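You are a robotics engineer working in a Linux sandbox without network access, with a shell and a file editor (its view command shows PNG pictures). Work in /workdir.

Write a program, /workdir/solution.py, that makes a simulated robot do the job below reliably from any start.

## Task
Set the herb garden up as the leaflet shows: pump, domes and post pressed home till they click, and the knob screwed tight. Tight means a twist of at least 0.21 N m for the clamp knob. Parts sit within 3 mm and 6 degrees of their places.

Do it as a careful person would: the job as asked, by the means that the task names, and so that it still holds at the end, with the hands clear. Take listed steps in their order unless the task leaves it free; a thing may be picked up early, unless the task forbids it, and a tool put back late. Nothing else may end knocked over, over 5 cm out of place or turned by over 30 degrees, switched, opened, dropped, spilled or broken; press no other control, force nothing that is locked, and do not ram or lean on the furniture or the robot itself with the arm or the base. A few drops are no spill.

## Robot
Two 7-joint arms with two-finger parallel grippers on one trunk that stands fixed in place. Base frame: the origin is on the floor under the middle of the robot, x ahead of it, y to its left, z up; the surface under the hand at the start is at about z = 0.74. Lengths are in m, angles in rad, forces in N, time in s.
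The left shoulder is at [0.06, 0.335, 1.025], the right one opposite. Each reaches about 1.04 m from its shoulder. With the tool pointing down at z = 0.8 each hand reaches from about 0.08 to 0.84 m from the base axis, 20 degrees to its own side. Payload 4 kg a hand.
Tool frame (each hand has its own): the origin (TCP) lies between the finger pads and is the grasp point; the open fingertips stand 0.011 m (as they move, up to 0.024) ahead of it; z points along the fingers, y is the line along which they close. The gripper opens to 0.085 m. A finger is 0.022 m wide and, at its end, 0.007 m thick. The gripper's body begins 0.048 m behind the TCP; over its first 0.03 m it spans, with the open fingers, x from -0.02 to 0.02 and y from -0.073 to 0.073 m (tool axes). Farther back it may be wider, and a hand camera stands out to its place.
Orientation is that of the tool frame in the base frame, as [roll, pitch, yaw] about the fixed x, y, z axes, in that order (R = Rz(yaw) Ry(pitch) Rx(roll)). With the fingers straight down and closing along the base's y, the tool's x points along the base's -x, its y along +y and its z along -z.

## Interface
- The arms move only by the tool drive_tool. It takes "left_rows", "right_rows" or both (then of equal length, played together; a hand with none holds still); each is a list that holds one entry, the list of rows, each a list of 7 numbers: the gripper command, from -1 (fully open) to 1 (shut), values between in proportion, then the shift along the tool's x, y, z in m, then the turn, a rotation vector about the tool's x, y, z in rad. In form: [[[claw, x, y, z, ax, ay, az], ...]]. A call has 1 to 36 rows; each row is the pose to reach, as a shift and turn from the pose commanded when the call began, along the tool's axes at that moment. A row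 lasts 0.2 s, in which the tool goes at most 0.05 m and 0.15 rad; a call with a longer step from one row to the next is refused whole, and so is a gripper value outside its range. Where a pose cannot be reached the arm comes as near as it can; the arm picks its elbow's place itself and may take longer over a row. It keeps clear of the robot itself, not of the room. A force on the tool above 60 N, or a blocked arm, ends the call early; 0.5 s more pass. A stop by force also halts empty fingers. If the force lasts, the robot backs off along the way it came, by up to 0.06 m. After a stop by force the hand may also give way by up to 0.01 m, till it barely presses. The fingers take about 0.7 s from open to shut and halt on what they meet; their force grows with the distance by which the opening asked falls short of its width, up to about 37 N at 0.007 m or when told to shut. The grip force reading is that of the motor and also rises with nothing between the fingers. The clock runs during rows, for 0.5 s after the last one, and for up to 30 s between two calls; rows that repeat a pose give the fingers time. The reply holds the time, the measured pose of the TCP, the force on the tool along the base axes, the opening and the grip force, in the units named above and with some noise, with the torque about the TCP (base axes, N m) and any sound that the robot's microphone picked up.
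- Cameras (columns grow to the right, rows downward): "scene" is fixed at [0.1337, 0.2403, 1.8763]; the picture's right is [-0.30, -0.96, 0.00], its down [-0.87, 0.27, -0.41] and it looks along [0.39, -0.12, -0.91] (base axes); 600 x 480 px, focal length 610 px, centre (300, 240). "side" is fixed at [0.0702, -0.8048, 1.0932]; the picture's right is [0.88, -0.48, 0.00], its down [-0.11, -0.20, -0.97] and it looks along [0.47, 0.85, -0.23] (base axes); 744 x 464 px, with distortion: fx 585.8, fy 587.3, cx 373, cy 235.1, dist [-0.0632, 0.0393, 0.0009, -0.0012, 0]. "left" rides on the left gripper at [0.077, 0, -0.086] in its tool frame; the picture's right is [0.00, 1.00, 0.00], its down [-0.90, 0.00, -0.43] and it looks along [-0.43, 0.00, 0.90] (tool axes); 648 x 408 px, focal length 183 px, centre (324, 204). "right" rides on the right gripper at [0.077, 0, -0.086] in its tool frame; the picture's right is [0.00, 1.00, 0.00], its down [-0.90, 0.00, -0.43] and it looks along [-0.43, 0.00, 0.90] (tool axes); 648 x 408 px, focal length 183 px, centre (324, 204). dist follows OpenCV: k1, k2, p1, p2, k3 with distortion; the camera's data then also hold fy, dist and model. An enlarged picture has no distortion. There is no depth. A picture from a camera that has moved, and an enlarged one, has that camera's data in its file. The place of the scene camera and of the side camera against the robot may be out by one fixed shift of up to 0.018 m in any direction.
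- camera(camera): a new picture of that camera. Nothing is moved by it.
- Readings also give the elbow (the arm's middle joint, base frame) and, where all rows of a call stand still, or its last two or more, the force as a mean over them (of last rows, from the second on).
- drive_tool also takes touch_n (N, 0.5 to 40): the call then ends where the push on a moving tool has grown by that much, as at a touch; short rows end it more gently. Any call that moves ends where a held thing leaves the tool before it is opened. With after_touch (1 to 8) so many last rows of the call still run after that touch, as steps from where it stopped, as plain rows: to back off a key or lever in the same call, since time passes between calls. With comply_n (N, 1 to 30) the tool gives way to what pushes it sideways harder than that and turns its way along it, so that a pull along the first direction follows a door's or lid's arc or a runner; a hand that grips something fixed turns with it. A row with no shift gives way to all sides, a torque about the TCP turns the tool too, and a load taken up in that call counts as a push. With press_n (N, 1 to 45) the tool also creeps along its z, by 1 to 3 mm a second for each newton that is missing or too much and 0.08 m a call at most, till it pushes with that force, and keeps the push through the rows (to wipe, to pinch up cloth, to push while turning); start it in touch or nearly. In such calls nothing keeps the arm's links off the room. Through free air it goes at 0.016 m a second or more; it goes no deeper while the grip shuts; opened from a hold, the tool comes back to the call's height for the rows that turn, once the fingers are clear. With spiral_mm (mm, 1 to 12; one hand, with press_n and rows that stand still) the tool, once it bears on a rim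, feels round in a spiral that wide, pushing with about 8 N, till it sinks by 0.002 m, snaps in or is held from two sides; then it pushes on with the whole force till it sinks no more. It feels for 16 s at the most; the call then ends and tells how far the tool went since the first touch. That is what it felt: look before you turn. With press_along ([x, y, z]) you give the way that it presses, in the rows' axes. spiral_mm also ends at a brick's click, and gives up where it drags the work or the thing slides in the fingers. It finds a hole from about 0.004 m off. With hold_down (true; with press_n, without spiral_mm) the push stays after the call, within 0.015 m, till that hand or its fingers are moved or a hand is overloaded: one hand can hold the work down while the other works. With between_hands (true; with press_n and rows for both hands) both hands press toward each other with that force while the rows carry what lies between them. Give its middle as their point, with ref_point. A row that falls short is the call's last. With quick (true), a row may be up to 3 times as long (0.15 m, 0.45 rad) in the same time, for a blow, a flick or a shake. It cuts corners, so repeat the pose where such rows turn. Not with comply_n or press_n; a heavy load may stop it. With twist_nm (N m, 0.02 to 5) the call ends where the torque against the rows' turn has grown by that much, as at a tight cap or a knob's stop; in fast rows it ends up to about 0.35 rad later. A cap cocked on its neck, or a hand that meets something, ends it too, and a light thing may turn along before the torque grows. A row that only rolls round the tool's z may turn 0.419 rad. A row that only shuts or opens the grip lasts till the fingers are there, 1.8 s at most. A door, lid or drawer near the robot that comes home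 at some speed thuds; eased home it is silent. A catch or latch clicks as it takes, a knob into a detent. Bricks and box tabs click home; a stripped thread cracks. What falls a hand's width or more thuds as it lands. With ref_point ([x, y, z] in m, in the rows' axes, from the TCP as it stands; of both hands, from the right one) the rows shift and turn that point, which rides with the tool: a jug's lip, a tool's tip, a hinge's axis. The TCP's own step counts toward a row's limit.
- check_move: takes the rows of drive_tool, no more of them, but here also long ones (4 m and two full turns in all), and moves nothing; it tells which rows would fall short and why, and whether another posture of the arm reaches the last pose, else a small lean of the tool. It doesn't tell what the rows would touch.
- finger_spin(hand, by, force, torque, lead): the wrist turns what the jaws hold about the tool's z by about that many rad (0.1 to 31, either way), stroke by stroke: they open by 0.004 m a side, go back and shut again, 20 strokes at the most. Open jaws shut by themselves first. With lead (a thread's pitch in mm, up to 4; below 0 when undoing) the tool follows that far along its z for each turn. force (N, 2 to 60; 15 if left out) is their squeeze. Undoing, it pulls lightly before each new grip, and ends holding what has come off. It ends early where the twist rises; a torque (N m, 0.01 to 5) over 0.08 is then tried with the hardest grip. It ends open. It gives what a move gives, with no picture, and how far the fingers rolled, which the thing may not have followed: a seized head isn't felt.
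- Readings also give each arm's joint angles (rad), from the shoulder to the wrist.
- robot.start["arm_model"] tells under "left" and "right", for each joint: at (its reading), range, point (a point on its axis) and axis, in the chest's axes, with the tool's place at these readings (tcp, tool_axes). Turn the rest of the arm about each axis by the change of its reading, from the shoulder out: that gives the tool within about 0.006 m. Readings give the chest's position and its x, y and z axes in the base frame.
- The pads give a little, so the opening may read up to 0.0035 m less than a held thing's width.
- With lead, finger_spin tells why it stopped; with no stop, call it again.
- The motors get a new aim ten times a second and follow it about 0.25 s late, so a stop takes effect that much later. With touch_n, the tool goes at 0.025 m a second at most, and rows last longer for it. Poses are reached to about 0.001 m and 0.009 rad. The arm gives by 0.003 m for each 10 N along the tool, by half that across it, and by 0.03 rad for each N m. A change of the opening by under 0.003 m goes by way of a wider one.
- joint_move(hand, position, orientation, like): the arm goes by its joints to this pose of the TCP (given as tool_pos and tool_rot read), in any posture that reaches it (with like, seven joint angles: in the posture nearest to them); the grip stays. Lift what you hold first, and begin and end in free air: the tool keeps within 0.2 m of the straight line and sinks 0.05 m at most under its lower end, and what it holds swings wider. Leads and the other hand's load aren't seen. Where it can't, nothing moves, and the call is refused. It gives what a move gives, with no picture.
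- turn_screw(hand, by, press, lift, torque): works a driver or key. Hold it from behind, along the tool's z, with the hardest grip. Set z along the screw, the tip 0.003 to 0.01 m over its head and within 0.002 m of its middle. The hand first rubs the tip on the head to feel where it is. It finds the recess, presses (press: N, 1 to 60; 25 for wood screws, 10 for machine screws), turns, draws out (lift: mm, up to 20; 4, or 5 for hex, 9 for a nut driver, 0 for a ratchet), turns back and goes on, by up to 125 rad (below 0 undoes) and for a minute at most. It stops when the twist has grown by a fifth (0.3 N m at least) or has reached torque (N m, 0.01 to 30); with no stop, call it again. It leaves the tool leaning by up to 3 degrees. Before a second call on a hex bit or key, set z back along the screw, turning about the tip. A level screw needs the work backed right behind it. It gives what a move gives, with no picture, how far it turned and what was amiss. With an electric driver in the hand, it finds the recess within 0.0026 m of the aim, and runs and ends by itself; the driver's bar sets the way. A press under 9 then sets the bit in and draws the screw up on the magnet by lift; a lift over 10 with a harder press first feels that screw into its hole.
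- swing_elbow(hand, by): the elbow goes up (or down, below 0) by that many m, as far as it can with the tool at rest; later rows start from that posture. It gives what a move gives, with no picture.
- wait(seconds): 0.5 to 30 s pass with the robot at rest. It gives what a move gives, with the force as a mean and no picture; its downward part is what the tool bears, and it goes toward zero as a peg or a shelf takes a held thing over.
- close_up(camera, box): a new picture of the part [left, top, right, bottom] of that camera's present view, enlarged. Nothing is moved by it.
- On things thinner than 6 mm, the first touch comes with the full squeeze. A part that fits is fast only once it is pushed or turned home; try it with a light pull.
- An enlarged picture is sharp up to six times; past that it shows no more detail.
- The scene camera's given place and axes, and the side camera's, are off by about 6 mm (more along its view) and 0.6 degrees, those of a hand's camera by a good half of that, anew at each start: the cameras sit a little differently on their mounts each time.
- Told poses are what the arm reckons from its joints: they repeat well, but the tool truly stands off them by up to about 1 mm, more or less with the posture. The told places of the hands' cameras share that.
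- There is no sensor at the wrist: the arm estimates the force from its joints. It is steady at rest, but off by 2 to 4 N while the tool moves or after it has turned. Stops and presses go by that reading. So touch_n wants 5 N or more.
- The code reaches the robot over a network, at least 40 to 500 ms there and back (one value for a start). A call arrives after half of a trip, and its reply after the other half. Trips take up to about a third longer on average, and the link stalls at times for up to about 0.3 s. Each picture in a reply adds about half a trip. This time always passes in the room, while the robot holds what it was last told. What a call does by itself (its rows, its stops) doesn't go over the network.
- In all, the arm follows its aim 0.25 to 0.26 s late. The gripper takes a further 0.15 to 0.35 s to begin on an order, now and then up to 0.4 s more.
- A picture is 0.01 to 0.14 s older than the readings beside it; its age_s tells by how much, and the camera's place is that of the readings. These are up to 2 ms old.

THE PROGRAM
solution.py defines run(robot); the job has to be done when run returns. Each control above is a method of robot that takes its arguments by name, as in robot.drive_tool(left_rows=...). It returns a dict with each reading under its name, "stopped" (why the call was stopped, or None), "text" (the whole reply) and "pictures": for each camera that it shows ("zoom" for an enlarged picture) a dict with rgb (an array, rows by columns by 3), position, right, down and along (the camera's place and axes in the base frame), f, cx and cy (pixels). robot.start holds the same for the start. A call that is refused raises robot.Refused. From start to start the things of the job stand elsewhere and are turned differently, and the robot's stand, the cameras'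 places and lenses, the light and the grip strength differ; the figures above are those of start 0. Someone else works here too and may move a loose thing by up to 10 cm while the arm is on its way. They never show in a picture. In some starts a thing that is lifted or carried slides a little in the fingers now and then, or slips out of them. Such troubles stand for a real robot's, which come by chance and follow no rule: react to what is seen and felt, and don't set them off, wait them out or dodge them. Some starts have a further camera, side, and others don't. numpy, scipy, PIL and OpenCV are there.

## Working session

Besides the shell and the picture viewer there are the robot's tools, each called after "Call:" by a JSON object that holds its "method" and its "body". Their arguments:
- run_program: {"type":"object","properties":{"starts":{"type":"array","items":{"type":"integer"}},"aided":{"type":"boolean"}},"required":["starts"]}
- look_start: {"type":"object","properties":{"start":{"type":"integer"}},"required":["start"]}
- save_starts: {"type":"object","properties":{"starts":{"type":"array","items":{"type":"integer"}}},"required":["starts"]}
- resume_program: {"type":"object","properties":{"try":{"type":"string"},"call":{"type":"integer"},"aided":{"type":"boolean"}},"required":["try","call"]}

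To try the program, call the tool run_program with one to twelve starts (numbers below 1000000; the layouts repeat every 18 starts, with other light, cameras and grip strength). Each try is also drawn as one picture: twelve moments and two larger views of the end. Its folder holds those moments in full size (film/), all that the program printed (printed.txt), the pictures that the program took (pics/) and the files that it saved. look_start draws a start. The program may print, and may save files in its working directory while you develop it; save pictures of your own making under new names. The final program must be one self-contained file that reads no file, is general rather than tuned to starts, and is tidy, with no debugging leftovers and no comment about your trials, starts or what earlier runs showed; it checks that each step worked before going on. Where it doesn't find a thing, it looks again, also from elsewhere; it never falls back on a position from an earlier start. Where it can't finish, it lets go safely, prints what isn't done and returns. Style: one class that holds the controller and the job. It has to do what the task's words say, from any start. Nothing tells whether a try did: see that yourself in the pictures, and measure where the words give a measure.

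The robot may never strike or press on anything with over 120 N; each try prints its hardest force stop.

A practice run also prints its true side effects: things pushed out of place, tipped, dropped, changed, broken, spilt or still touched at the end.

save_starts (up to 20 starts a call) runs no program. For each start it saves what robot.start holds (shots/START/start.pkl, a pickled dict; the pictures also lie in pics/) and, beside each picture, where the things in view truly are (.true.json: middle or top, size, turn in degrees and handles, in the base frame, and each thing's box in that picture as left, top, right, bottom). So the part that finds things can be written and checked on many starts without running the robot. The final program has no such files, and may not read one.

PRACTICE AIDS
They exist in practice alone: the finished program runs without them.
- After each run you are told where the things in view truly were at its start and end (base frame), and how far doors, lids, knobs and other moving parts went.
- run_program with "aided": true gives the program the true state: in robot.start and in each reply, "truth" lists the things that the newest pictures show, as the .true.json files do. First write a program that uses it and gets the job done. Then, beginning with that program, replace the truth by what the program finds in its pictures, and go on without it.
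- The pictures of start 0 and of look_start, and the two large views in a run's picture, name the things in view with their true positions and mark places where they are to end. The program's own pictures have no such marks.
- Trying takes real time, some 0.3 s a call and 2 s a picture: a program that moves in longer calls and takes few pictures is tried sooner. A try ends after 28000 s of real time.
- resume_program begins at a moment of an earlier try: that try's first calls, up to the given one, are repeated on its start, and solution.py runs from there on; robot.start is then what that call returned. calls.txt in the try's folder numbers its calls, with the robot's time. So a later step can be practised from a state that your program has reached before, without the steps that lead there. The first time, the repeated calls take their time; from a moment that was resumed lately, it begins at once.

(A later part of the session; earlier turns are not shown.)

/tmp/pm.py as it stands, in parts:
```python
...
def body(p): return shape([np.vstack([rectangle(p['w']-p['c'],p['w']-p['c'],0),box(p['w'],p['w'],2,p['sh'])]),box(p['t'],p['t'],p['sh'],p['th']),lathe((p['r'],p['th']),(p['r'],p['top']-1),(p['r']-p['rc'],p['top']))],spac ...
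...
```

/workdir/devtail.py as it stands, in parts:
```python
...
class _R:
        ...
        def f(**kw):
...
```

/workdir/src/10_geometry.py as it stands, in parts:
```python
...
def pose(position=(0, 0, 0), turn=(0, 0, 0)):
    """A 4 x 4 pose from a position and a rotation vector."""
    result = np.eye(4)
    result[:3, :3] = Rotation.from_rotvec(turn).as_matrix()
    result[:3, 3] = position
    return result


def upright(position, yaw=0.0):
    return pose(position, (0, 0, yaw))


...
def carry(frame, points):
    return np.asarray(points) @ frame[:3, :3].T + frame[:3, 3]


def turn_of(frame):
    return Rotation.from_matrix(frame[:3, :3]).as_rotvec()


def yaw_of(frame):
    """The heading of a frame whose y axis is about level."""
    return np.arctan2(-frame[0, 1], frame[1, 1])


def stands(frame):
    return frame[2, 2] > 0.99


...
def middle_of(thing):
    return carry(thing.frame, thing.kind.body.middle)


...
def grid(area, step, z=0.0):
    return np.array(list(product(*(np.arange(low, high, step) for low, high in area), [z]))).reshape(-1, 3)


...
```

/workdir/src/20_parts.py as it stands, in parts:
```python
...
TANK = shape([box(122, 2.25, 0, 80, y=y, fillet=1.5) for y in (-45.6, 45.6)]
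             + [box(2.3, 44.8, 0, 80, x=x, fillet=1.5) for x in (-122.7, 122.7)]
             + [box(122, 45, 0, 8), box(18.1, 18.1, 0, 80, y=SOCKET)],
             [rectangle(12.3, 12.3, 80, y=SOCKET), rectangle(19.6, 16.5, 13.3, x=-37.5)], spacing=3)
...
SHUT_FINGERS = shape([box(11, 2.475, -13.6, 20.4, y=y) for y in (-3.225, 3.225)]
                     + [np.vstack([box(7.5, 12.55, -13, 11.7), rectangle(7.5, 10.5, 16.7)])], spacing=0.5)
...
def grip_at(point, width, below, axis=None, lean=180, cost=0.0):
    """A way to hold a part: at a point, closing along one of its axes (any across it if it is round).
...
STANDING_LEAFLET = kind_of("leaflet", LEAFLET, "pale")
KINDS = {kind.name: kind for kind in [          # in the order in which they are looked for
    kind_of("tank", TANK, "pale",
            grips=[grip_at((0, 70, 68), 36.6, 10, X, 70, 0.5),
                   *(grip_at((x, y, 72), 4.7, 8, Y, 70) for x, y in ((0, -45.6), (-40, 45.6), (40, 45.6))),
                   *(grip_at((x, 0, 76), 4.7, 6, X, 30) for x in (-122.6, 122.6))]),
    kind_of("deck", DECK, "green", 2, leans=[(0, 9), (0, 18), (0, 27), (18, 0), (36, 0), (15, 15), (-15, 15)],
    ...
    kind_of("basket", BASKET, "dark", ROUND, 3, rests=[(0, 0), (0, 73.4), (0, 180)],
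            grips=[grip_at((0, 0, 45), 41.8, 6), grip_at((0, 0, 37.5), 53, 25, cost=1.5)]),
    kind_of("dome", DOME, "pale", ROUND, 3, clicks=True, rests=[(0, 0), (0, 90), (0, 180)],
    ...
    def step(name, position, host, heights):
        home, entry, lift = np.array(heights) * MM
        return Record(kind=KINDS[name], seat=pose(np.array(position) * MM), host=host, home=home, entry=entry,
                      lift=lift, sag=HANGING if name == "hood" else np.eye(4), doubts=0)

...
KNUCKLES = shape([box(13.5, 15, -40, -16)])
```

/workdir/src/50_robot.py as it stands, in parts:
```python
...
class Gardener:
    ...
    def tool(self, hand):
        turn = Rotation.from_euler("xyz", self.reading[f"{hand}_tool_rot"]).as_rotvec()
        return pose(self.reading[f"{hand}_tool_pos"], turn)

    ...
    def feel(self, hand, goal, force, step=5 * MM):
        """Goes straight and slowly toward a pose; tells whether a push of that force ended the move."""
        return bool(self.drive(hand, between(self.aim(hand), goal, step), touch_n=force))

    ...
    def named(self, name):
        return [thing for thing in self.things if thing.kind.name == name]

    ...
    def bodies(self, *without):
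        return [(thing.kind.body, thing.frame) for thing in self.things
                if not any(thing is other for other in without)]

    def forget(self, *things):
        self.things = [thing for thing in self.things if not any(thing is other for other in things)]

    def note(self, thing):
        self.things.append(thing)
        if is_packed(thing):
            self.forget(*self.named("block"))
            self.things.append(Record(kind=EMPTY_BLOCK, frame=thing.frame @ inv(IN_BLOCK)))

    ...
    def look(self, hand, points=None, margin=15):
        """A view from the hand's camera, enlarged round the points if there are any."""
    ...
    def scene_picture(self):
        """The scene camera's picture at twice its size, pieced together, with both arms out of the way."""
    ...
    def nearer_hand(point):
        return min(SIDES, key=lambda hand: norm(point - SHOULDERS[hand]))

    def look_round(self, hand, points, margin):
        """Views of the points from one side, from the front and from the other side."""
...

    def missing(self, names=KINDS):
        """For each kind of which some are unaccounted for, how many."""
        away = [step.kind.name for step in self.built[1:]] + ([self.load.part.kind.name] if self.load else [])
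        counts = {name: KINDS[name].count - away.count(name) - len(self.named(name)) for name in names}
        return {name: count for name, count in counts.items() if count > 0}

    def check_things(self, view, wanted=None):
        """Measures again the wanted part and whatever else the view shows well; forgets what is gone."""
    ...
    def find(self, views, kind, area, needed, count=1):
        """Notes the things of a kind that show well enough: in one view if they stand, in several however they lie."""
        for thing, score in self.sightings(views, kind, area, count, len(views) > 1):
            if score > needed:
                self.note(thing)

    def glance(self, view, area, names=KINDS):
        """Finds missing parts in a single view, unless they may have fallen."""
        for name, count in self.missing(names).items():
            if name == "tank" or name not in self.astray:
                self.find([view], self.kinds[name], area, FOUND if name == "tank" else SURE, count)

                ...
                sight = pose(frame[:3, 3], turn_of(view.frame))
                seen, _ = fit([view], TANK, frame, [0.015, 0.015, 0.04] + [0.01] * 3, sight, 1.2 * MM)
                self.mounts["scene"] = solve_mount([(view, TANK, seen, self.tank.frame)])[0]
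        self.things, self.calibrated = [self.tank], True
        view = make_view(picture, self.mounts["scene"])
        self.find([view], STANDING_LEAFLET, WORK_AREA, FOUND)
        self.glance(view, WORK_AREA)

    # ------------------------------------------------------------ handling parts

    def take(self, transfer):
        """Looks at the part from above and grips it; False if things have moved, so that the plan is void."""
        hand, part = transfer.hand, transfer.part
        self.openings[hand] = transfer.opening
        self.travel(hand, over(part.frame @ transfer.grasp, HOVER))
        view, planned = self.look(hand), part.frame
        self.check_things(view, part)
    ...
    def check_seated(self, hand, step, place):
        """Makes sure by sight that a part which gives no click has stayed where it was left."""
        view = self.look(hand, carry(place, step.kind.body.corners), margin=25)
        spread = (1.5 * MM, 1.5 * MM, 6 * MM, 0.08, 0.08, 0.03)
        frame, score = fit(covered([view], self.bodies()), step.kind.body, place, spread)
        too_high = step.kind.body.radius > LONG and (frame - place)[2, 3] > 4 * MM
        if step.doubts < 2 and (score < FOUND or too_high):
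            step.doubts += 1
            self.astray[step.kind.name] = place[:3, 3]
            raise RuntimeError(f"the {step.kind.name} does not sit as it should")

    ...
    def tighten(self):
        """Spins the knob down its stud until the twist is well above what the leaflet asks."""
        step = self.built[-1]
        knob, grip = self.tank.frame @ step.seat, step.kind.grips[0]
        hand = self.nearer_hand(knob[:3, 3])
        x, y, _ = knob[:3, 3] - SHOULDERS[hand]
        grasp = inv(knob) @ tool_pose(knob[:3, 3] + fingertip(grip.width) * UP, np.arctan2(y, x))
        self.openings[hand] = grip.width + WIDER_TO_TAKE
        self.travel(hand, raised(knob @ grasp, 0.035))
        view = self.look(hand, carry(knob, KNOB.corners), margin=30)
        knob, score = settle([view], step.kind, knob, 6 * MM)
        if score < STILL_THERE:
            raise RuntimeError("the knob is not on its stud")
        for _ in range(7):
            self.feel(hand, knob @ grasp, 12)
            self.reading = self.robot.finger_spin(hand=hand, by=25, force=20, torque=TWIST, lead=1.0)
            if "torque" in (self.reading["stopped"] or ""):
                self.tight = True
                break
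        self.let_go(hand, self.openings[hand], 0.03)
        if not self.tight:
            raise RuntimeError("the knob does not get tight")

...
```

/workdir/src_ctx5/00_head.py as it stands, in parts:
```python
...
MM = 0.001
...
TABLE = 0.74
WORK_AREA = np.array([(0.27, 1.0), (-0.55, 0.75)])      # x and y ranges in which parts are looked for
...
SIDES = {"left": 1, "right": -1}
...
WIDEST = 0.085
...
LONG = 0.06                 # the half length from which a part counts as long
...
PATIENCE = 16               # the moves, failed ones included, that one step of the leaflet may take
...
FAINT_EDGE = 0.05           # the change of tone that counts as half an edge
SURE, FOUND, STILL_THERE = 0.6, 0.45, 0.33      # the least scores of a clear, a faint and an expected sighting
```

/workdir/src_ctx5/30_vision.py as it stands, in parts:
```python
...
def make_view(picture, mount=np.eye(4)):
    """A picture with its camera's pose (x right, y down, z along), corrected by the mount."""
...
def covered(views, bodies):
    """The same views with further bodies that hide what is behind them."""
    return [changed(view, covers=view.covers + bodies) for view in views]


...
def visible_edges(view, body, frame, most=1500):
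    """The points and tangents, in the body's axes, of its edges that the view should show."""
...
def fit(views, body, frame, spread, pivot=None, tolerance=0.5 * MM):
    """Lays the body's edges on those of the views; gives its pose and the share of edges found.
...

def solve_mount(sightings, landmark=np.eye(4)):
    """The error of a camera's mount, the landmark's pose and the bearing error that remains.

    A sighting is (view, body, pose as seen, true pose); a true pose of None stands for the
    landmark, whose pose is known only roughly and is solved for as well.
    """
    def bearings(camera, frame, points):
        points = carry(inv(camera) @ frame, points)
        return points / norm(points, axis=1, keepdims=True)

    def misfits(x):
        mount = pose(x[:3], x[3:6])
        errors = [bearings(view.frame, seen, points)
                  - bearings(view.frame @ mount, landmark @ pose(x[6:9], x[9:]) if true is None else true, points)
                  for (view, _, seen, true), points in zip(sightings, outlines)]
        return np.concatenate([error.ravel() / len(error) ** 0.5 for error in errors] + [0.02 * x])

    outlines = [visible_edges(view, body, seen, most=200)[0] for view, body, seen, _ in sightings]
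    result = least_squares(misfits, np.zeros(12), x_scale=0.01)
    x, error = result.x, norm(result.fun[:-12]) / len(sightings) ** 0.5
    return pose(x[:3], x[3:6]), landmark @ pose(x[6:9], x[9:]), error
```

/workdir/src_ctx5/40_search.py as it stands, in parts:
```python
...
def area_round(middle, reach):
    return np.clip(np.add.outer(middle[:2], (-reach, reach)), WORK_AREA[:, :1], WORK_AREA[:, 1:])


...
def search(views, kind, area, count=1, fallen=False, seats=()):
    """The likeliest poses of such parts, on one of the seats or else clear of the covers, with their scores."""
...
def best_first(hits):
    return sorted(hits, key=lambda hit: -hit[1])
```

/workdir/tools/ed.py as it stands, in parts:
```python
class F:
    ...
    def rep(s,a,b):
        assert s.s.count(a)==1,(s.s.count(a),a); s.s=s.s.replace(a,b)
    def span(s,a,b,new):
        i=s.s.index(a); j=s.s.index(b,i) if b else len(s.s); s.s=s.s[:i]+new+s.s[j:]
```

```bash
cd /workdir && cat > /tmp/e.py <<'E'
import sys; sys.path.insert(0,'/workdir/tools')
from ed import F
with F('src/00_head.py') as f:
    f.rep('''SURE, FOUND, STILL_THERE = 0.6, 0.45, 0.33      # the least scores of a clear, a faint and an expected sighting''',
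'''SURE, LIKELY, FOUND = 0.6, 0.52, 0.45       # the least scores of a clear, a fair and a faint sighting
STILL_THERE = 0.33                          # and that of a thing which is where it was expected''')
with F('src/20_parts.py') as f:
    f.rep('grip_at((0, 0, 45), 41.8, 6)','grip_at((0, 0, 45), 41.8, 5.3)')
with F('src/50_robot.py') as f:
    f.rep('''    def missing(self, names=KINDS):''','''    def look_over(self, area):
        """Such views of an area of the table, with the nearer hand."""
        points = np.array(list(product(*area, (TABLE, TABLE + 0.08))))
        hand = self.nearer_hand(points.mean(axis=0))
        self.openings[hand] = WIDEST
        return list(self.look_round(hand, points, 5))

    def missing(self):''')
    f.rep('''len(self.named(name)) for name in names}''','''len(self.named(name)) for name in KINDS}''')
    f.span('''    def glance(self, view, area, names=KINDS):''','''    # ------------------------------------------------------------ handling parts''','''    def glance(self, view, area):
        """Finds missing parts in a single view, unless they may have fallen."""
        for name, count in self.missing().items():
            if name == "tank" or name not in self.astray:
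                self.find([view], self.kinds[name], area, FOUND if name == "tank" else SURE, count)

    def likely_areas(self, scene, names):
        """Where to look for such parts, the likeliest area first, each with the score needed there."""
        hints = [(spot, FOUND) for spot in self.astray.values()]
        for name in names:
            hints += [(middle_of(thing), score)
                      for thing, score in self.sightings([scene], self.kinds[name], WORK_AREA, 3, True)]
        spots = [spot for spot, _ in best_first(hints)]
        for needed, spots in ((SURE, spots), (LIKELY, spots), (SURE, list(grid(WORK_AREA + (0.12, 0), 0.22)))):
            while spots:
                yield area_round(spots[0], 0.13), needed
                spots = [spot for spot in spots if norm((spot - spots[0])[:2]) > 0.09]

    def survey(self):
        """Accounts for every part: from the scene camera, else by looking over one area after another."""
        if not self.missing():
            return
        scene = make_view(self.scene_picture(), self.mounts["scene"])
        self.check_things(scene)
        self.glance(scene, WORK_AREA)
        for area, needed in self.likely_areas(scene, self.missing()):
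            if not self.missing():
                return
            views = self.look_over(area)
            self.check_things(views[1])
            for name, count in self.missing().items():
                self.find(views, self.kinds[name], area, needed, count)
        if self.missing():
            self.patience -= PATIENCE // 2
            raise RuntimeError("not found: " + ", ".join(self.missing()))

    # ------------------------------------------------------------ calibrating

    def sight_tank(self, view, area):
        """A list with the sighting of the empty tank, if a camera whose mount isn't known yet shows it."""
        for frame, _ in search(covered([view], self.bodies(*self.named("tank"))), KINDS["tank"], area):
            distance, pivot = norm(frame[:3, 3] - view.eye), pose(frame[:3, 3], turn_of(view.frame))
            spread = np.array([0.012, 0.012, 0.035 * distance, 0.015, 0.015, 0.015])
            seen, score = fit([view], TANK, frame, spread, pivot, 1.2 * distance / view.f)
            if score > (FOUND if self.named("tank") else LIKELY):
                self.forget(*self.named("tank"))
                self.note(Record(kind=KINDS["tank"], frame=frame))
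                return [(view, TANK, fit([view], TANK, seen, spread / 2, pivot, max(distance, 0.5) * MM)[0])]
        return []

    def locate_tank(self):
        scene = make_view(self.scene_picture())
        self.find([scene], STANDING_LEAFLET, WORK_AREA, FOUND)
        if not self.sight_tank(scene, WORK_AREA) and not any(
                self.sight_tank(view, area)
                for area, _ in self.likely_areas(scene, ["tank"]) for view in self.look_over(area)):
            self.patience -= PATIENCE // 2
            raise RuntimeError("not found: tank")

    def calibrate_hand(self, hand):
        """Finds how the hand's camera sits, from its shut fingers and from three views of the tank."""
        self.openings[hand], sightings = 0, []
        for view in self.look_round(hand, carry(self.tank.frame, TANK.corners), 30):
            sightings += self.sight_tank(view, area_round(self.tank.frame[:3, 3], 0.11))
        view = self.look(hand, carry(self.tool(hand), SHUT_FINGERS.corners))
        view.covers = [(KNUCKLES, view.tool)]
        guesses = [view.tool @ pose(MM * np.array(shift)) for shift in product((-4, 4), (-4, 4), (-9, -3, 3, 9))]
        seen, _ = best_first([fit([view], SHUT_FINGERS, guess, [8 * MM] * 3 + [0.006] * 3, tolerance=0.15 * MM)
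                              for guess in guesses])[0]
        mount, tank, error = solve_mount((view, SHUT_FINGERS, seen), view.tool, sightings, self.tank.frame)
        if len(sightings) < 2 or error > 0.0018:
            raise RuntimeError(f"the views of the {hand} camera do not agree")
        self.mounts[hand] = mount
        self.tank.frame = upright((*tank[:2, 3], TABLE), yaw_of(tank))

    def calibrate(self):
        """Finds how all three cameras sit on their mounts, and then where everything stands."""
        self.things, self.mounts = [], dict.fromkeys(self.mounts, np.eye(4))
        self.locate_tank()
        for hand in SIDES:
            self.calibrate_hand(hand)
        picture, tank = self.scene_picture(), self.tank
        for sighting in self.sight_tank(make_view(picture), area_round(tank.frame[:3, 3], 0.06)):
            self.mounts["scene"] = solve_mount(sighting, tank.frame)[0]
        self.things, self.calibrated = [tank], True
        view = make_view(picture, self.mounts["scene"])
        self.find([view], STANDING_LEAFLET, WORK_AREA, FOUND)
        self.glance(view, WORK_AREA)

''')
    f.rep('''        too_high = step.kind.body.radius > LONG and (frame - place)[2, 3] > 4 * MM
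''','''        too_high = step.kind.body.radius > LONG and carry(frame - place, step.kind.body.corners)[:, 2].max() > 8 * MM
''')
    f.rep('''            self.feel(hand, knob @ grasp, 12)
''','''            for roll in (self.reading[f"{hand}_joint angles"][6] / 2, 0):      # the wrist unwinds the way it came
                self.feel(hand, knob @ grasp @ pose(turn=(0, 0, roll)), 12)
''')
with F('src/30_vision.py') as f:
    f.span('''def solve_mount(''','',
'''def solve_mount(sighting, true_pose, others=(), landmark=np.eye(4)):
    """The error of a camera's mount, the landmark's pose and the bearing error that remains.

    A sighting is (view, body, pose as seen). The first is of a body whose true pose is known; the
    others are of the landmark, whose pose is known only roughly and is solved for as well.
    """
    def bearings(camera, frame, points):
        points = carry(inv(camera) @ frame, points)
        return points / norm(points, axis=1, keepdims=True)

    def misfits(x):
        mount, true_poses = pose(x[:3], x[3:6]), [true_pose] + [landmark @ pose(x[6:9], x[9:])] * len(others)
        errors = [bearings(view.frame, seen, points) - bearings(view.frame @ mount, true, points)
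                  for (view, _, seen), true, points in zip(sightings, true_poses, outlines)]
        return np.concatenate([error.ravel() / len(error) ** 0.5 for error in errors] + [0.02 * x])

    sightings = [sighting, *others]
    outlines = [visible_edges(view, body, seen, most=200)[0] for view, body, seen in sightings]
    result = least_squares(misfits, np.zeros(12), x_scale=0.01)
    x, error = result.x, norm(result.fun[:-12]) / len(sightings) ** 0.5
    return pose(x[:3], x[3:6]), landmark @ pose(x[6:9], x[9:]), error
''')
E
python /tmp/e.py; ./build.sh dev
```

```text
1739 solution.py
```

Call:
{"method": "run_program", "body": {"starts": [24,19,25,26,27,28,29,30], "aided": true}}

```text
start 24: the program ran to its end; ended at 972 s after 359 calls; force stops 0; side effects: none; picture: runs/026_start24/film.png
truly, at the start (base frame, m): herb garden tank middle [0.666, 0.111, 0.78], turned -88.0 degrees; planting deck middle [0.385, 0.286, 0.746], turned 162.0 degrees; net basket middle [0.505, 0.158, 0.765], turned 105.0 degrees; basil seed plug middle [0.472, -0.159, 0.769], turned 167.0 degrees; net basket middle [0.503, 0.04, 0.765], turned 2.0 degrees; basil seed plug middle [0.375, -0.254, 0.769], turned -60.0 degrees; net basket middle [0.592, -0.283, 0.765], turned 94.0 degrees; basil seed plug middle [0.651, -0.117, 0.769], turned 90.0 degrees; grow light hood middle [0.488, 0.519, 0.75], turned -50.0 degrees; water pump middle [0.467, -0.046, 0.755], turned -63.0 degrees; grow dome middle [0.768, -0.27, 0.76], turned 56.0 degrees; grow dome middle [0.746, -0.092, 0.76], turned 29.0 degrees; grow dome middle [0.567, -0.13, 0.76], turned -177.0 degrees; lamp post middle [0.734, 0.335, 0.847], turned -119.0 degrees; clamp knob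 middle [0.388, 0.12, 0.75], turned 175.0 degrees
truly, at the end (base frame, m): herb garden tank middle [0.599, 0.114, 0.78], turned -87.0 degrees; planting deck middle [0.582, 0.114, 0.814], turned 93.0 degrees; net basket middle [0.578, 0.19, 0.809], turned 102.0 degrees; basil seed plug middle [0.582, 0.115, 0.817], turned -163.0 degrees; net basket middle [0.582, 0.115, 0.809], turned 17.0 degrees; basil seed plug middle [0.585, 0.04, 0.817], turned -21.0 degrees; net basket middle [0.585, 0.04, 0.809], turned 129.0 degrees; basil seed plug middle [0.579, 0.191, 0.817], turned 68.0 degrees; grow light hood middle [0.612, 0.114, 0.965], turned -87.0 degrees; water pump middle [0.58, 0.151, 0.763], turned -87.0 degrees; grow dome middle [0.585, 0.04, 0.843], turned 47.0 degrees; grow dome middle [0.578, 0.19, 0.843], turned 26.0 degrees; grow dome middle [0.582, 0.115, 0.843], turned -145.0 degrees; lamp post middle [0.647, 0.117, 0.887], turned -87.0 degrees; clamp knob middle [0.647, 0.117, 0.985], turned -168.0 degrees

start 19: the program ran to its end; ended at 1000 s after 371 calls; force stops 0; side effects: none; picture: runs/026_start19/film.png
truly, at the start (base frame, m): herb garden tank middle [0.732, 0.104, 0.78], turned 74.0 degrees; planting deck middle [0.418, 0.284, 0.746], turned -115.0 degrees; net basket middle [0.632, -0.254, 0.765], turned -133.0 degrees; basil seed plug middle [0.536, 0.122, 0.769], turned 164.0 degrees; net basket middle [0.373, -0.036, 0.765], turned -47.0 degrees; basil seed plug middle [0.873, -0.329, 0.769], turned -135.0 degrees; net basket middle [0.749, -0.233, 0.765], turned -175.0 degrees; basil seed plug middle [0.669, -0.144, 0.769], turned -57.0 degrees; grow light hood middle [0.692, 0.419, 0.75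], turned -79.0 degrees; water pump middle [0.574, 0.004, 0.755], turned -105.0 degrees; grow dome middle [0.579, -0.082, 0.76], turned 18.0 degrees; grow dome middle [0.781, -0.38, 0.76], turned 117.0 degrees; grow dome middle [0.493, -0.271, 0.76], turned 7.0 degrees; lamp post middle [0.822, 0.344, 0.847], turned -93.0 degrees; clamp knob middle [0.719, -0.086, 0.75], turned 0.0 degrees
truly, at the end (base frame, m): herb garden tank middle [0.665, 0.108, 0.78], turned 76.0 degrees; planting deck middle [0.683, 0.104, 0.814], turned -104.0 degrees; net basket middle [0.666, 0.031, 0.809], turned -134.0 degrees; basil seed plug middle [0.701, 0.176, 0.817], turned 166.0 degrees; net basket middle [0.701, 0.176, 0.809], turned -76.0 degrees; basil seed plug middle [0.666, 0.032, 0.817], turned -119.0 degrees; net basket middle [0.683, 0.104, 0.809], turned -173.0 degrees; basil seed plug middle [0.683, 0.104, 0.817], turned -57.0 degrees; grow light hood middle [0.653, 0.11, 0.965], turned 75.0 degrees; water pump middle [0.673, 0.067, 0.763], turned -104.0 degrees; grow dome middle [0.701, 0.176, 0.843], turned 19.0 degrees; grow dome middle [0.666, 0.031, 0.843], turned 163.0 degrees; grow dome middle [0.683, 0.104, 0.843], turned 24.0 degrees; lamp post middle [0.618, 0.119, 0.887], turned -104.0 degrees; clamp knob middle [0.618, 0.119, 0.985], turned -63.0 degrees

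start 25: the program ran to its end; ended at 871 s after 328 calls; force stops 0; side effects: none; picture: runs/026_start25/film.png
truly, at the start (base frame, m): herb garden tank middle [0.637, 0.171, 0.78], turned -90.0 degrees; planting deck middle [0.428, 0.459, 0.746], turned 33.0 degrees; net basket middle [0.758, -0.057, 0.765], turned 88.0 degrees; basil seed plug middle [0.424, -0.115, 0.769], turned -60.0 degrees; net basket middle [0.576, -0.347, 0.765], turned -176.0 degrees; basil seed plug middle [0.666, 0.003, 0.769], turned 78.0 degrees; net basket middle [0.509, -0.117, 0.765], turned 64.0 degrees; basil seed plug middle [0.598, -0.17, 0.769], turned -169.0 degrees; grow light hood middle [0.637, 0.442, 0.75], turned -83.0 degrees; water pump middle [0.419, 0.162, 0.755], turned -23.0 degrees; grow dome middle [0.758, 0.2, 0.76], turned 117.0 degrees; grow dome middle [0.511, 0.112, 0.76], turned 49.0 degrees; grow dome middle [0.795, -0.179, 0.76], turned -77.0 degrees; lamp post middle [0.776, 0.365, 0.847], turned -90.0 degrees; clamp knob middle [0.501, 0.188, 0.75], turned -139.0 degrees
truly, at the end (base frame, m): herb garden tank middle [0.62, 0.172, 0.78], turned -90.0 degrees; planting deck middle [0.602, 0.171, 0.814], turned 90.0 degrees; net basket middle [0.603, 0.247, 0.809], turned 133.0 degrees; basil seed plug middle [0.603, 0.171, 0.817], turned -30.0 degrees; net basket middle [0.601, 0.096, 0.809], turned -116.0 degrees; basil seed plug middle [0.604, 0.247, 0.817], turned 92.0 degrees; net basket middle [0.603, 0.171, 0.809], turned 94.0 degrees; basil seed plug middle [0.601, 0.096, 0.817], turned -169.0 degrees; grow light hood middle [0.632, 0.171, 0.965], turned -89.0 degrees; water pump middle [0.602, 0.209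, 0.763], turned 90.0 degrees; grow dome middle [0.603, 0.247, 0.843], turned 71.0 degrees; grow dome middle [0.603, 0.171, 0.843], turned -11.0 degrees; grow dome middle [0.601, 0.096, 0.843], turned -77.0 degrees; lamp post middle [0.668, 0.171, 0.887], turned -90.0 degrees; clamp knob middle [0.668, 0.171, 0.985], turned 170.0 degrees

start 26: the program ran to its end; ended at 927 s after 346 calls; force stops 0; side effects: none; picture: runs/026_start26/film.png
truly, at the start (base frame, m): herb garden tank middle [0.643, 0.183, 0.78], turned -89.0 degrees; planting deck middle [0.408, 0.422, 0.746], turned -83.0 degrees; net basket middle [0.512, -0.298, 0.765], turned 104.0 degrees; basil seed plug middle [0.593, -0.319, 0.769], turned 54.0 degrees; net basket middle [0.705, -0.06, 0.765], turned 91.0 degrees; basil seed plug middle [0.745, 0.048, 0.769], turned 85.0 degrees; net basket middle [0.53, 0.116, 0.765], turned -9.0 degrees; basil seed plug middle [0.56, -0.193, 0.769], turned -96.0 degrees; grow light hood middle [0.629, 0.494, 0.75], turned -88.0 degrees; water pump middle [0.625, 0.345, 0.755], turned -19.0 degrees; grow dome middle [0.63, -0.244, 0.76], turned -91.0 degrees; grow dome middle [0.556, -0.043, 0.76], turned 106.0 degrees; grow dome middle [0.716, -0.181, 0.76], turned 128.0 degrees; lamp post middle [0.735, 0.36, 0.847], turned -90.0 degrees; clamp knob middle [0.537, 0.257, 0.75], turned -132.0 degrees; packing block middle [0.735, 0.36, 0.757], turned -90.0 degrees
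truly, at the end (base frame, m): herb garden tank middle [0.637, 0.215, 0.78], turned -89.0 degrees; planting deck middle [0.618, 0.214, 0.814], turned -89.0 degrees; net basket middle [0.619, 0.138, 0.809], turned 90.0 degrees; basil seed plug middle [0.619, 0.138, 0.817], turned 71.0 degrees; net basket middle [0.617, 0.213, 0.809], turned 122.0 degrees; basil seed plug middle [0.618, 0.212, 0.817], turned 71.0 degrees; net basket middle [0.616, 0.288, 0.809], turned -38.0 degrees; basil seed plug middle [0.616, 0.287, 0.817], turned -179.0 degrees; grow light hood middle [0.649, 0.216, 0.965], turned -90.0 degrees; water pump middle [0.618, 0.252, 0.763], turned -89.0 degrees; grow dome middle [0.619, 0.138, 0.843], turned -28.0 degrees; grow dome middle [0.616, 0.288, 0.843], turned 122.0 degrees; grow dome middle [0.617, 0.213, 0.843], turned -171.0 degrees; lamp post middle [0.685, 0.216, 0.887], turned -88.0 degrees; clamp knob middle [0.685, 0.216, 0.985], turned -129.0 degrees

start 27: the program ran to its end; ended at 1073 s after 373 calls; force stops 0; side effects: none; picture: runs/026_start27/film.png
truly, at the start (base frame, m): herb garden tank middle [0.749, 0.232, 0.78], turned 94.0 degrees; planting deck middle [0.422, 0.569, 0.746], turned -3.0 degrees; net basket middle [0.615, 0.273, 0.765], turned -117.0 degrees; basil seed plug middle [0.495, 0.302, 0.769], turned 146.0 degrees; net basket middle [0.424, 0.172, 0.765], turned 169.0 degrees; basil seed plug middle [0.463, 0.019, 0.769], turned 105.0 degrees; net basket middle [0.556, 0.161, 0.765], turned -16.0 degrees; basil seed plug middle [0.528, 0.037, 0.769], turned 11.0 degrees; grow light hood middle [0.661, 0.57, 0.75], turned -87.0 degrees; water pump middle [0.496, 0.382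, 0.755], turned 143.0 degrees; grow dome middle [0.63, -0.143, 0.76], turned 119.0 degrees; grow dome middle [0.664, -0.033, 0.76], turned -17.0 degrees; grow dome middle [0.63, 0.072, 0.76], turned 177.0 degrees; lamp post middle [0.801, 0.477, 0.847], turned -81.0 degrees; clamp knob middle [0.582, 0.409, 0.75], turned -50.0 degrees
truly, at the end (base frame, m): herb garden tank middle [0.697, 0.234, 0.78], turned 101.0 degrees; planting deck middle [0.715, 0.237, 0.814], turned -79.0 degrees; net basket middle [0.701, 0.311, 0.809], turned -91.0 degrees; basil seed plug middle [0.7, 0.31, 0.817], turned 157.0 degrees; net basket middle [0.715, 0.237, 0.809], turned -150.0 degrees; basil seed plug middle [0.73, 0.163, 0.817], turned 143.0 degrees; net basket middle [0.729, 0.163, 0.809], turned 10.0 degrees; basil seed plug middle [0.716, 0.237, 0.817], turned 51.0 degrees; grow light hood middle [0.685, 0.232, 0.965], turned 101.0 degrees; water pump middle [0.722, 0.2, 0.763], turned 101.0 degrees; grow dome middle [0.729, 0.163, 0.843], turned 145.0 degrees; grow dome middle [0.715, 0.237, 0.843], turned 9.0 degrees; grow dome middle [0.701, 0.311, 0.843], turned 158.0 degrees; lamp post middle [0.65, 0.225, 0.887], turned -79.0 degrees; clamp knob middle [0.65, 0.225, 0.985], turned -89.0 degrees

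start 28: the program ran to its end; ended at 1021 s after 411 calls; force stops 0; side effects: herb knob is still touched; picture: runs/026_start28/film.png
truly, at the start (base frame, m): herb garden tank middle [0.74, 0.117, 0.78], turned -89.0 degrees; planting deck middle [0.45, 0.298, 0.746], turned 7.0 degrees; net basket middle [0.582, 0.1, 0.765], turned 125.0 degrees; basil seed plug middle [0.686, -0.064, 0.769], turned 133.0 degrees; net basket middle [0.755, -0.297, 0.765], turned -34.0 degrees; basil seed plug middle [0.848, -0.191, 0.769], turned -17.0 degrees; net basket middle [0.485, 0.13, 0.765], turned 164.0 degrees; basil seed plug middle [0.519, -0.21, 0.769], turned 68.0 degrees; grow light hood middle [0.706, 0.397, 0.75], turned -90.0 degrees; water pump middle [0.618, 0.192, 0.755], turned 94.0 degrees; grow dome middle [0.563, -0.021, 0.76], turned 89.0 degrees; grow dome middle [0.815, -0.085, 0.76], turned 155.0 degrees; grow dome middle [0.432, -0.243, 0.76], turned -78.0 degrees; lamp post middle [0.893, 0.221, 0.847], turned -70.0 degrees; clamp knob middle [0.681, -0.297, 0.75], turned -129.0 degrees
truly, at the end (base frame, m): herb garden tank middle [0.615, 0.139, 0.78], turned -86.0 degrees; planting deck middle [0.598, 0.137, 0.814], turned 94.0 degrees; net basket middle [0.598, 0.138, 0.809], turned 124.0 degrees; basil seed plug middle [0.594, 0.211, 0.817], turned 104.0 degrees; net basket middle [0.598, 0.061, 0.831], turned -11.0 degrees; basil seed plug middle [0.597, 0.137, 0.817], turned 4.0 degrees; net basket middle [0.593, 0.212, 0.809], turned 173.0 degrees; basil seed plug middle [0.593, 0.059, 0.837], turned 88.0 degrees; grow light hood middle [0.388, 0.027, 0.751], turned -67.0 degrees; water pump middle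 [0.595, 0.175, 0.763], turned 94.0 degrees; grow dome middle [0.593, 0.212, 0.843], turned 68.0 degrees; grow dome middle [0.598, 0.138, 0.843], turned -169.0 degrees; grow dome middle [0.58, 0.054, 0.859], turned -28.0 degrees; lamp post middle [0.365, 0.026, 0.84], turned 23.0 degrees; clamp knob middle [0.201, 0.602, 1.084], turned 11.0 degrees

start 29: the program ran to its end; ended at 951 s after 362 calls; force stops 0; side effects: none; picture: runs/026_start29/film.png
truly, at the start (base frame, m): herb garden tank middle [0.759, 0.15, 0.78], turned -79.0 degrees; planting deck middle [0.463, 0.487, 0.746], turned -100.0 degrees; net basket middle [0.571, 0.335, 0.765], turned -80.0 degrees; basil seed plug middle [0.512, 0.144, 0.769], turned -152.0 degrees; net basket middle [0.408, 0.121, 0.765], turned -137.0 degrees; basil seed plug middle [0.806, -0.046, 0.769], turned -25.0 degrees; net basket middle [0.619, 0.138, 0.765], turned -168.0 degrees; basil seed plug middle [0.616, -0.207, 0.769], turned -177.0 degrees; grow light hood middle [0.744, 0.57, 0.75], turned -88.0 degrees; water pump middle [0.717, 0.357, 0.755], turned 82.0 degrees; grow dome middle [0.704, -0.126, 0.76], turned -88.0 degrees; grow dome middle [0.585, 0.023, 0.76], turned -98.0 degrees; grow dome middle [0.504, 0.004, 0.76], turned -62.0 degrees; lamp post middle [0.839, 0.471, 0.847], turned -87.0 degrees; clamp knob middle [0.524, -0.127, 0.75], turned 112.0 degrees
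truly, at the end (base frame, m): herb garden tank middle [0.623, 0.172, 0.78], turned -75.0 degrees; planting deck middle [0.607, 0.167, 0.814], turned -75.0 degrees; net basket middle [0.587, 0.238, 0.809], turned -3.0 degrees; basil seed plug middle [0.586, 0.239, 0.817], turned 180.0 degrees; net basket middle [0.627, 0.094, 0.809], turned -77.0 degrees; basil seed plug middle [0.607, 0.166, 0.817], turned -12.0 degrees; net basket middle [0.607, 0.166, 0.809], turned -168.0 degrees; basil seed plug middle [0.628, 0.093, 0.817], turned 169.0 degrees; grow light hood middle [0.635, 0.175, 0.965], turned -74.0 degrees; water pump middle [0.596, 0.204, 0.763], turned 105.0 degrees; grow dome middle [0.627, 0.094, 0.843], turned -104.0 degrees; grow dome middle [0.587, 0.238, 0.843], turned -115.0 degrees; grow dome middle [0.607, 0.166, 0.843], turned -92.0 degrees; lamp post middle [0.669, 0.185, 0.887], turned -75.0 degrees; clamp knob middle [0.669, 0.185, 0.985], turned 177.0 degrees

start 30: the program ran to its end; ended at 1036 s after 362 calls; force stops 0; side effects: none; picture: runs/026_start30/film.png
truly, at the start (base frame, m): herb garden tank middle [0.674, 0.089, 0.78], turned 97.0 degrees; planting deck middle [0.519, 0.396, 0.746], turned -133.0 degrees; net basket middle [0.354, -0.107, 0.765], turned -2.0 degrees; basil seed plug middle [0.528, 0.176, 0.769], turned -20.0 degrees; net basket middle [0.717, -0.23, 0.765], turned -31.0 degrees; basil seed plug middle [0.453, -0.054, 0.769], turned 52.0 degrees; net basket middle [0.632, -0.359, 0.765], turned -79.0 degrees; basil seed plug middle [0.59, -0.217, 0.769], turned 15.0 degrees; grow light hood middle [0.719, 0.37, 0.75], turned -96.0 degrees; water pump middle [0.587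, -0.113, 0.755], turned -30.0 degrees; grow dome middle [0.677, -0.13, 0.76], turned -16.0 degrees; grow dome middle [0.541, -0.353, 0.76], turned -151.0 degrees; grow dome middle [0.722, -0.333, 0.76], turned -153.0 degrees; lamp post middle [0.846, 0.298, 0.847], turned -65.0 degrees; clamp knob middle [0.524, -0.109, 0.75], turned -111.0 degrees; packing block middle [0.846, 0.298, 0.757], turned -65.0 degrees
truly, at the end (base frame, m): herb garden tank middle [0.658, 0.092, 0.78], turned 97.0 degrees; planting deck middle [0.676, 0.095, 0.814], turned -83.0 degrees; net basket middle [0.667, 0.169, 0.809], turned 85.0 degrees; basil seed plug middle [0.667, 0.169, 0.817], turned 48.0 degrees; net basket middle [0.676, 0.095, 0.809], turned -9.0 degrees; basil seed plug middle [0.675, 0.096, 0.817], turned 89.0 degrees; net basket middle [0.685, 0.021, 0.809], turned -27.0 degrees; basil seed plug middle [0.685, 0.022, 0.817], turned 53.0 degrees; grow light hood middle [0.645, 0.09, 0.965], turned 96.0 degrees; water pump middle [0.68, 0.056, 0.763], turned 97.0 degrees; grow dome middle [0.667, 0.169, 0.843], turned -39.0 degrees; grow dome middle [0.685, 0.021, 0.843], turned -83.0 degrees; grow dome middle [0.676, 0.095, 0.843], turned -130.0 degrees; lamp post middle [0.61, 0.086, 0.887], turned -83.0 degrees; clamp knob middle [0.61, 0.086, 0.985], turned -88.0 degrees
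```

```bash
cd /workdir; python tools/sum.py 026
```

```text
== 026_start19 pull PU@ 
  #69 miss deck {dec@81 0.92 l0 e0} DE BA BA BA PL PL PL DO DO DO pull PO 
  #294 hood SLIP dt 2.6 d [1, 0, 75] {hoo@306 0.93 l0 e0} <hood 196 659 1.119 l37> HO KN@ yaw-0.7 END left [] tight True cpu 86
== 026_start24 PU@ DE ? BA 
  #97 miss basket {bas@109 0.75 l0 e2} BA BA ? PL PL-FAIL#177@ PL PL DO DO DO pull PO HO KN yaw-1.8 yaw0.7 END left [] tight True cpu 69
== 026_start25 PU@ DE BA BA BA PL PL PL DO DO DO pull PO HO KN yaw-2.0 yaw1.0 END left [] tight True cpu 51
== 026_start26 PU DE BA BA BA PL 
  #149 plug SLIP dt 1.8 d [0, 0, 75] <plug 561 -25 757 l90> {plu@163 0.89 l90 e1} (plug l90>0 t-37>53) PL PL DO DO DO pull PO HO KN yaw-1.2 END left [] tight True cpu 61
== 026_start27 
  #24 views of right camera do not agree pull PU DE BA BA BA 
  #160 miss plug {plu@172 0.88 l0 e1} PL PL PL DO DO DO pull PO HO KN yaw-1.6 yaw0.4 END left [] tight True cpu 77
== 026_start28 PU@ DE*3 BA BA BA ? ? ? ? ? PL PL PL DO ? ? DO DO pull PO HO KN@ 
  #350 knob does not sit as it should {kno@364 0.32 l90 e478} {kno@370 0.29 l90 e439} {kno@377 0.94 l0 e1} KN-FAIL#390@ KN-FAIL#396@ KN-FAIL#402@ 
  #406 t963.3 l drive 2  [0.6594, 0.1414, 1.0344] w 0.0301 stops so far: 1 stopped in row 2 (left hand): the arm was blocked (hand on something outside)
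 KN-FAIL#409@ 
  #410 knob does not go onto its seat 
  #410 there is no place to set knob down 
  #410 there is no place to set knob down 
  #410 there is no place to set knob down 
  #410 there is no place to set knob down 
  #410 there is no place to set knob down 
  #410 there is no place to set knob down 
  #410 there is no place to set knob down 
  #410 there is no place to set knob down 
  ...
  #410 there is no place to set knob down END left [knob] tight False cpu 108
== 026_start29 pull PU@ DE*2 BA BA@ 
  #125 miss basket {bas@137 0.80 l0 e1} BA PL PL PL DO DO DO pull PO*2 HO*2 KN yaw-2.1 yaw0.9 END left [] tight True cpu 60
== 026_start30 
  #40 pump SLIP dt 2.0 d [0, -1, 76] {pum@53 0.83 l0 e1} PU DE-FAIL#113*15 DE BA BA BA PL PL PL DO DO DO pull PO HO KN yaw-1.3 END left [] tight True cpu 62
```

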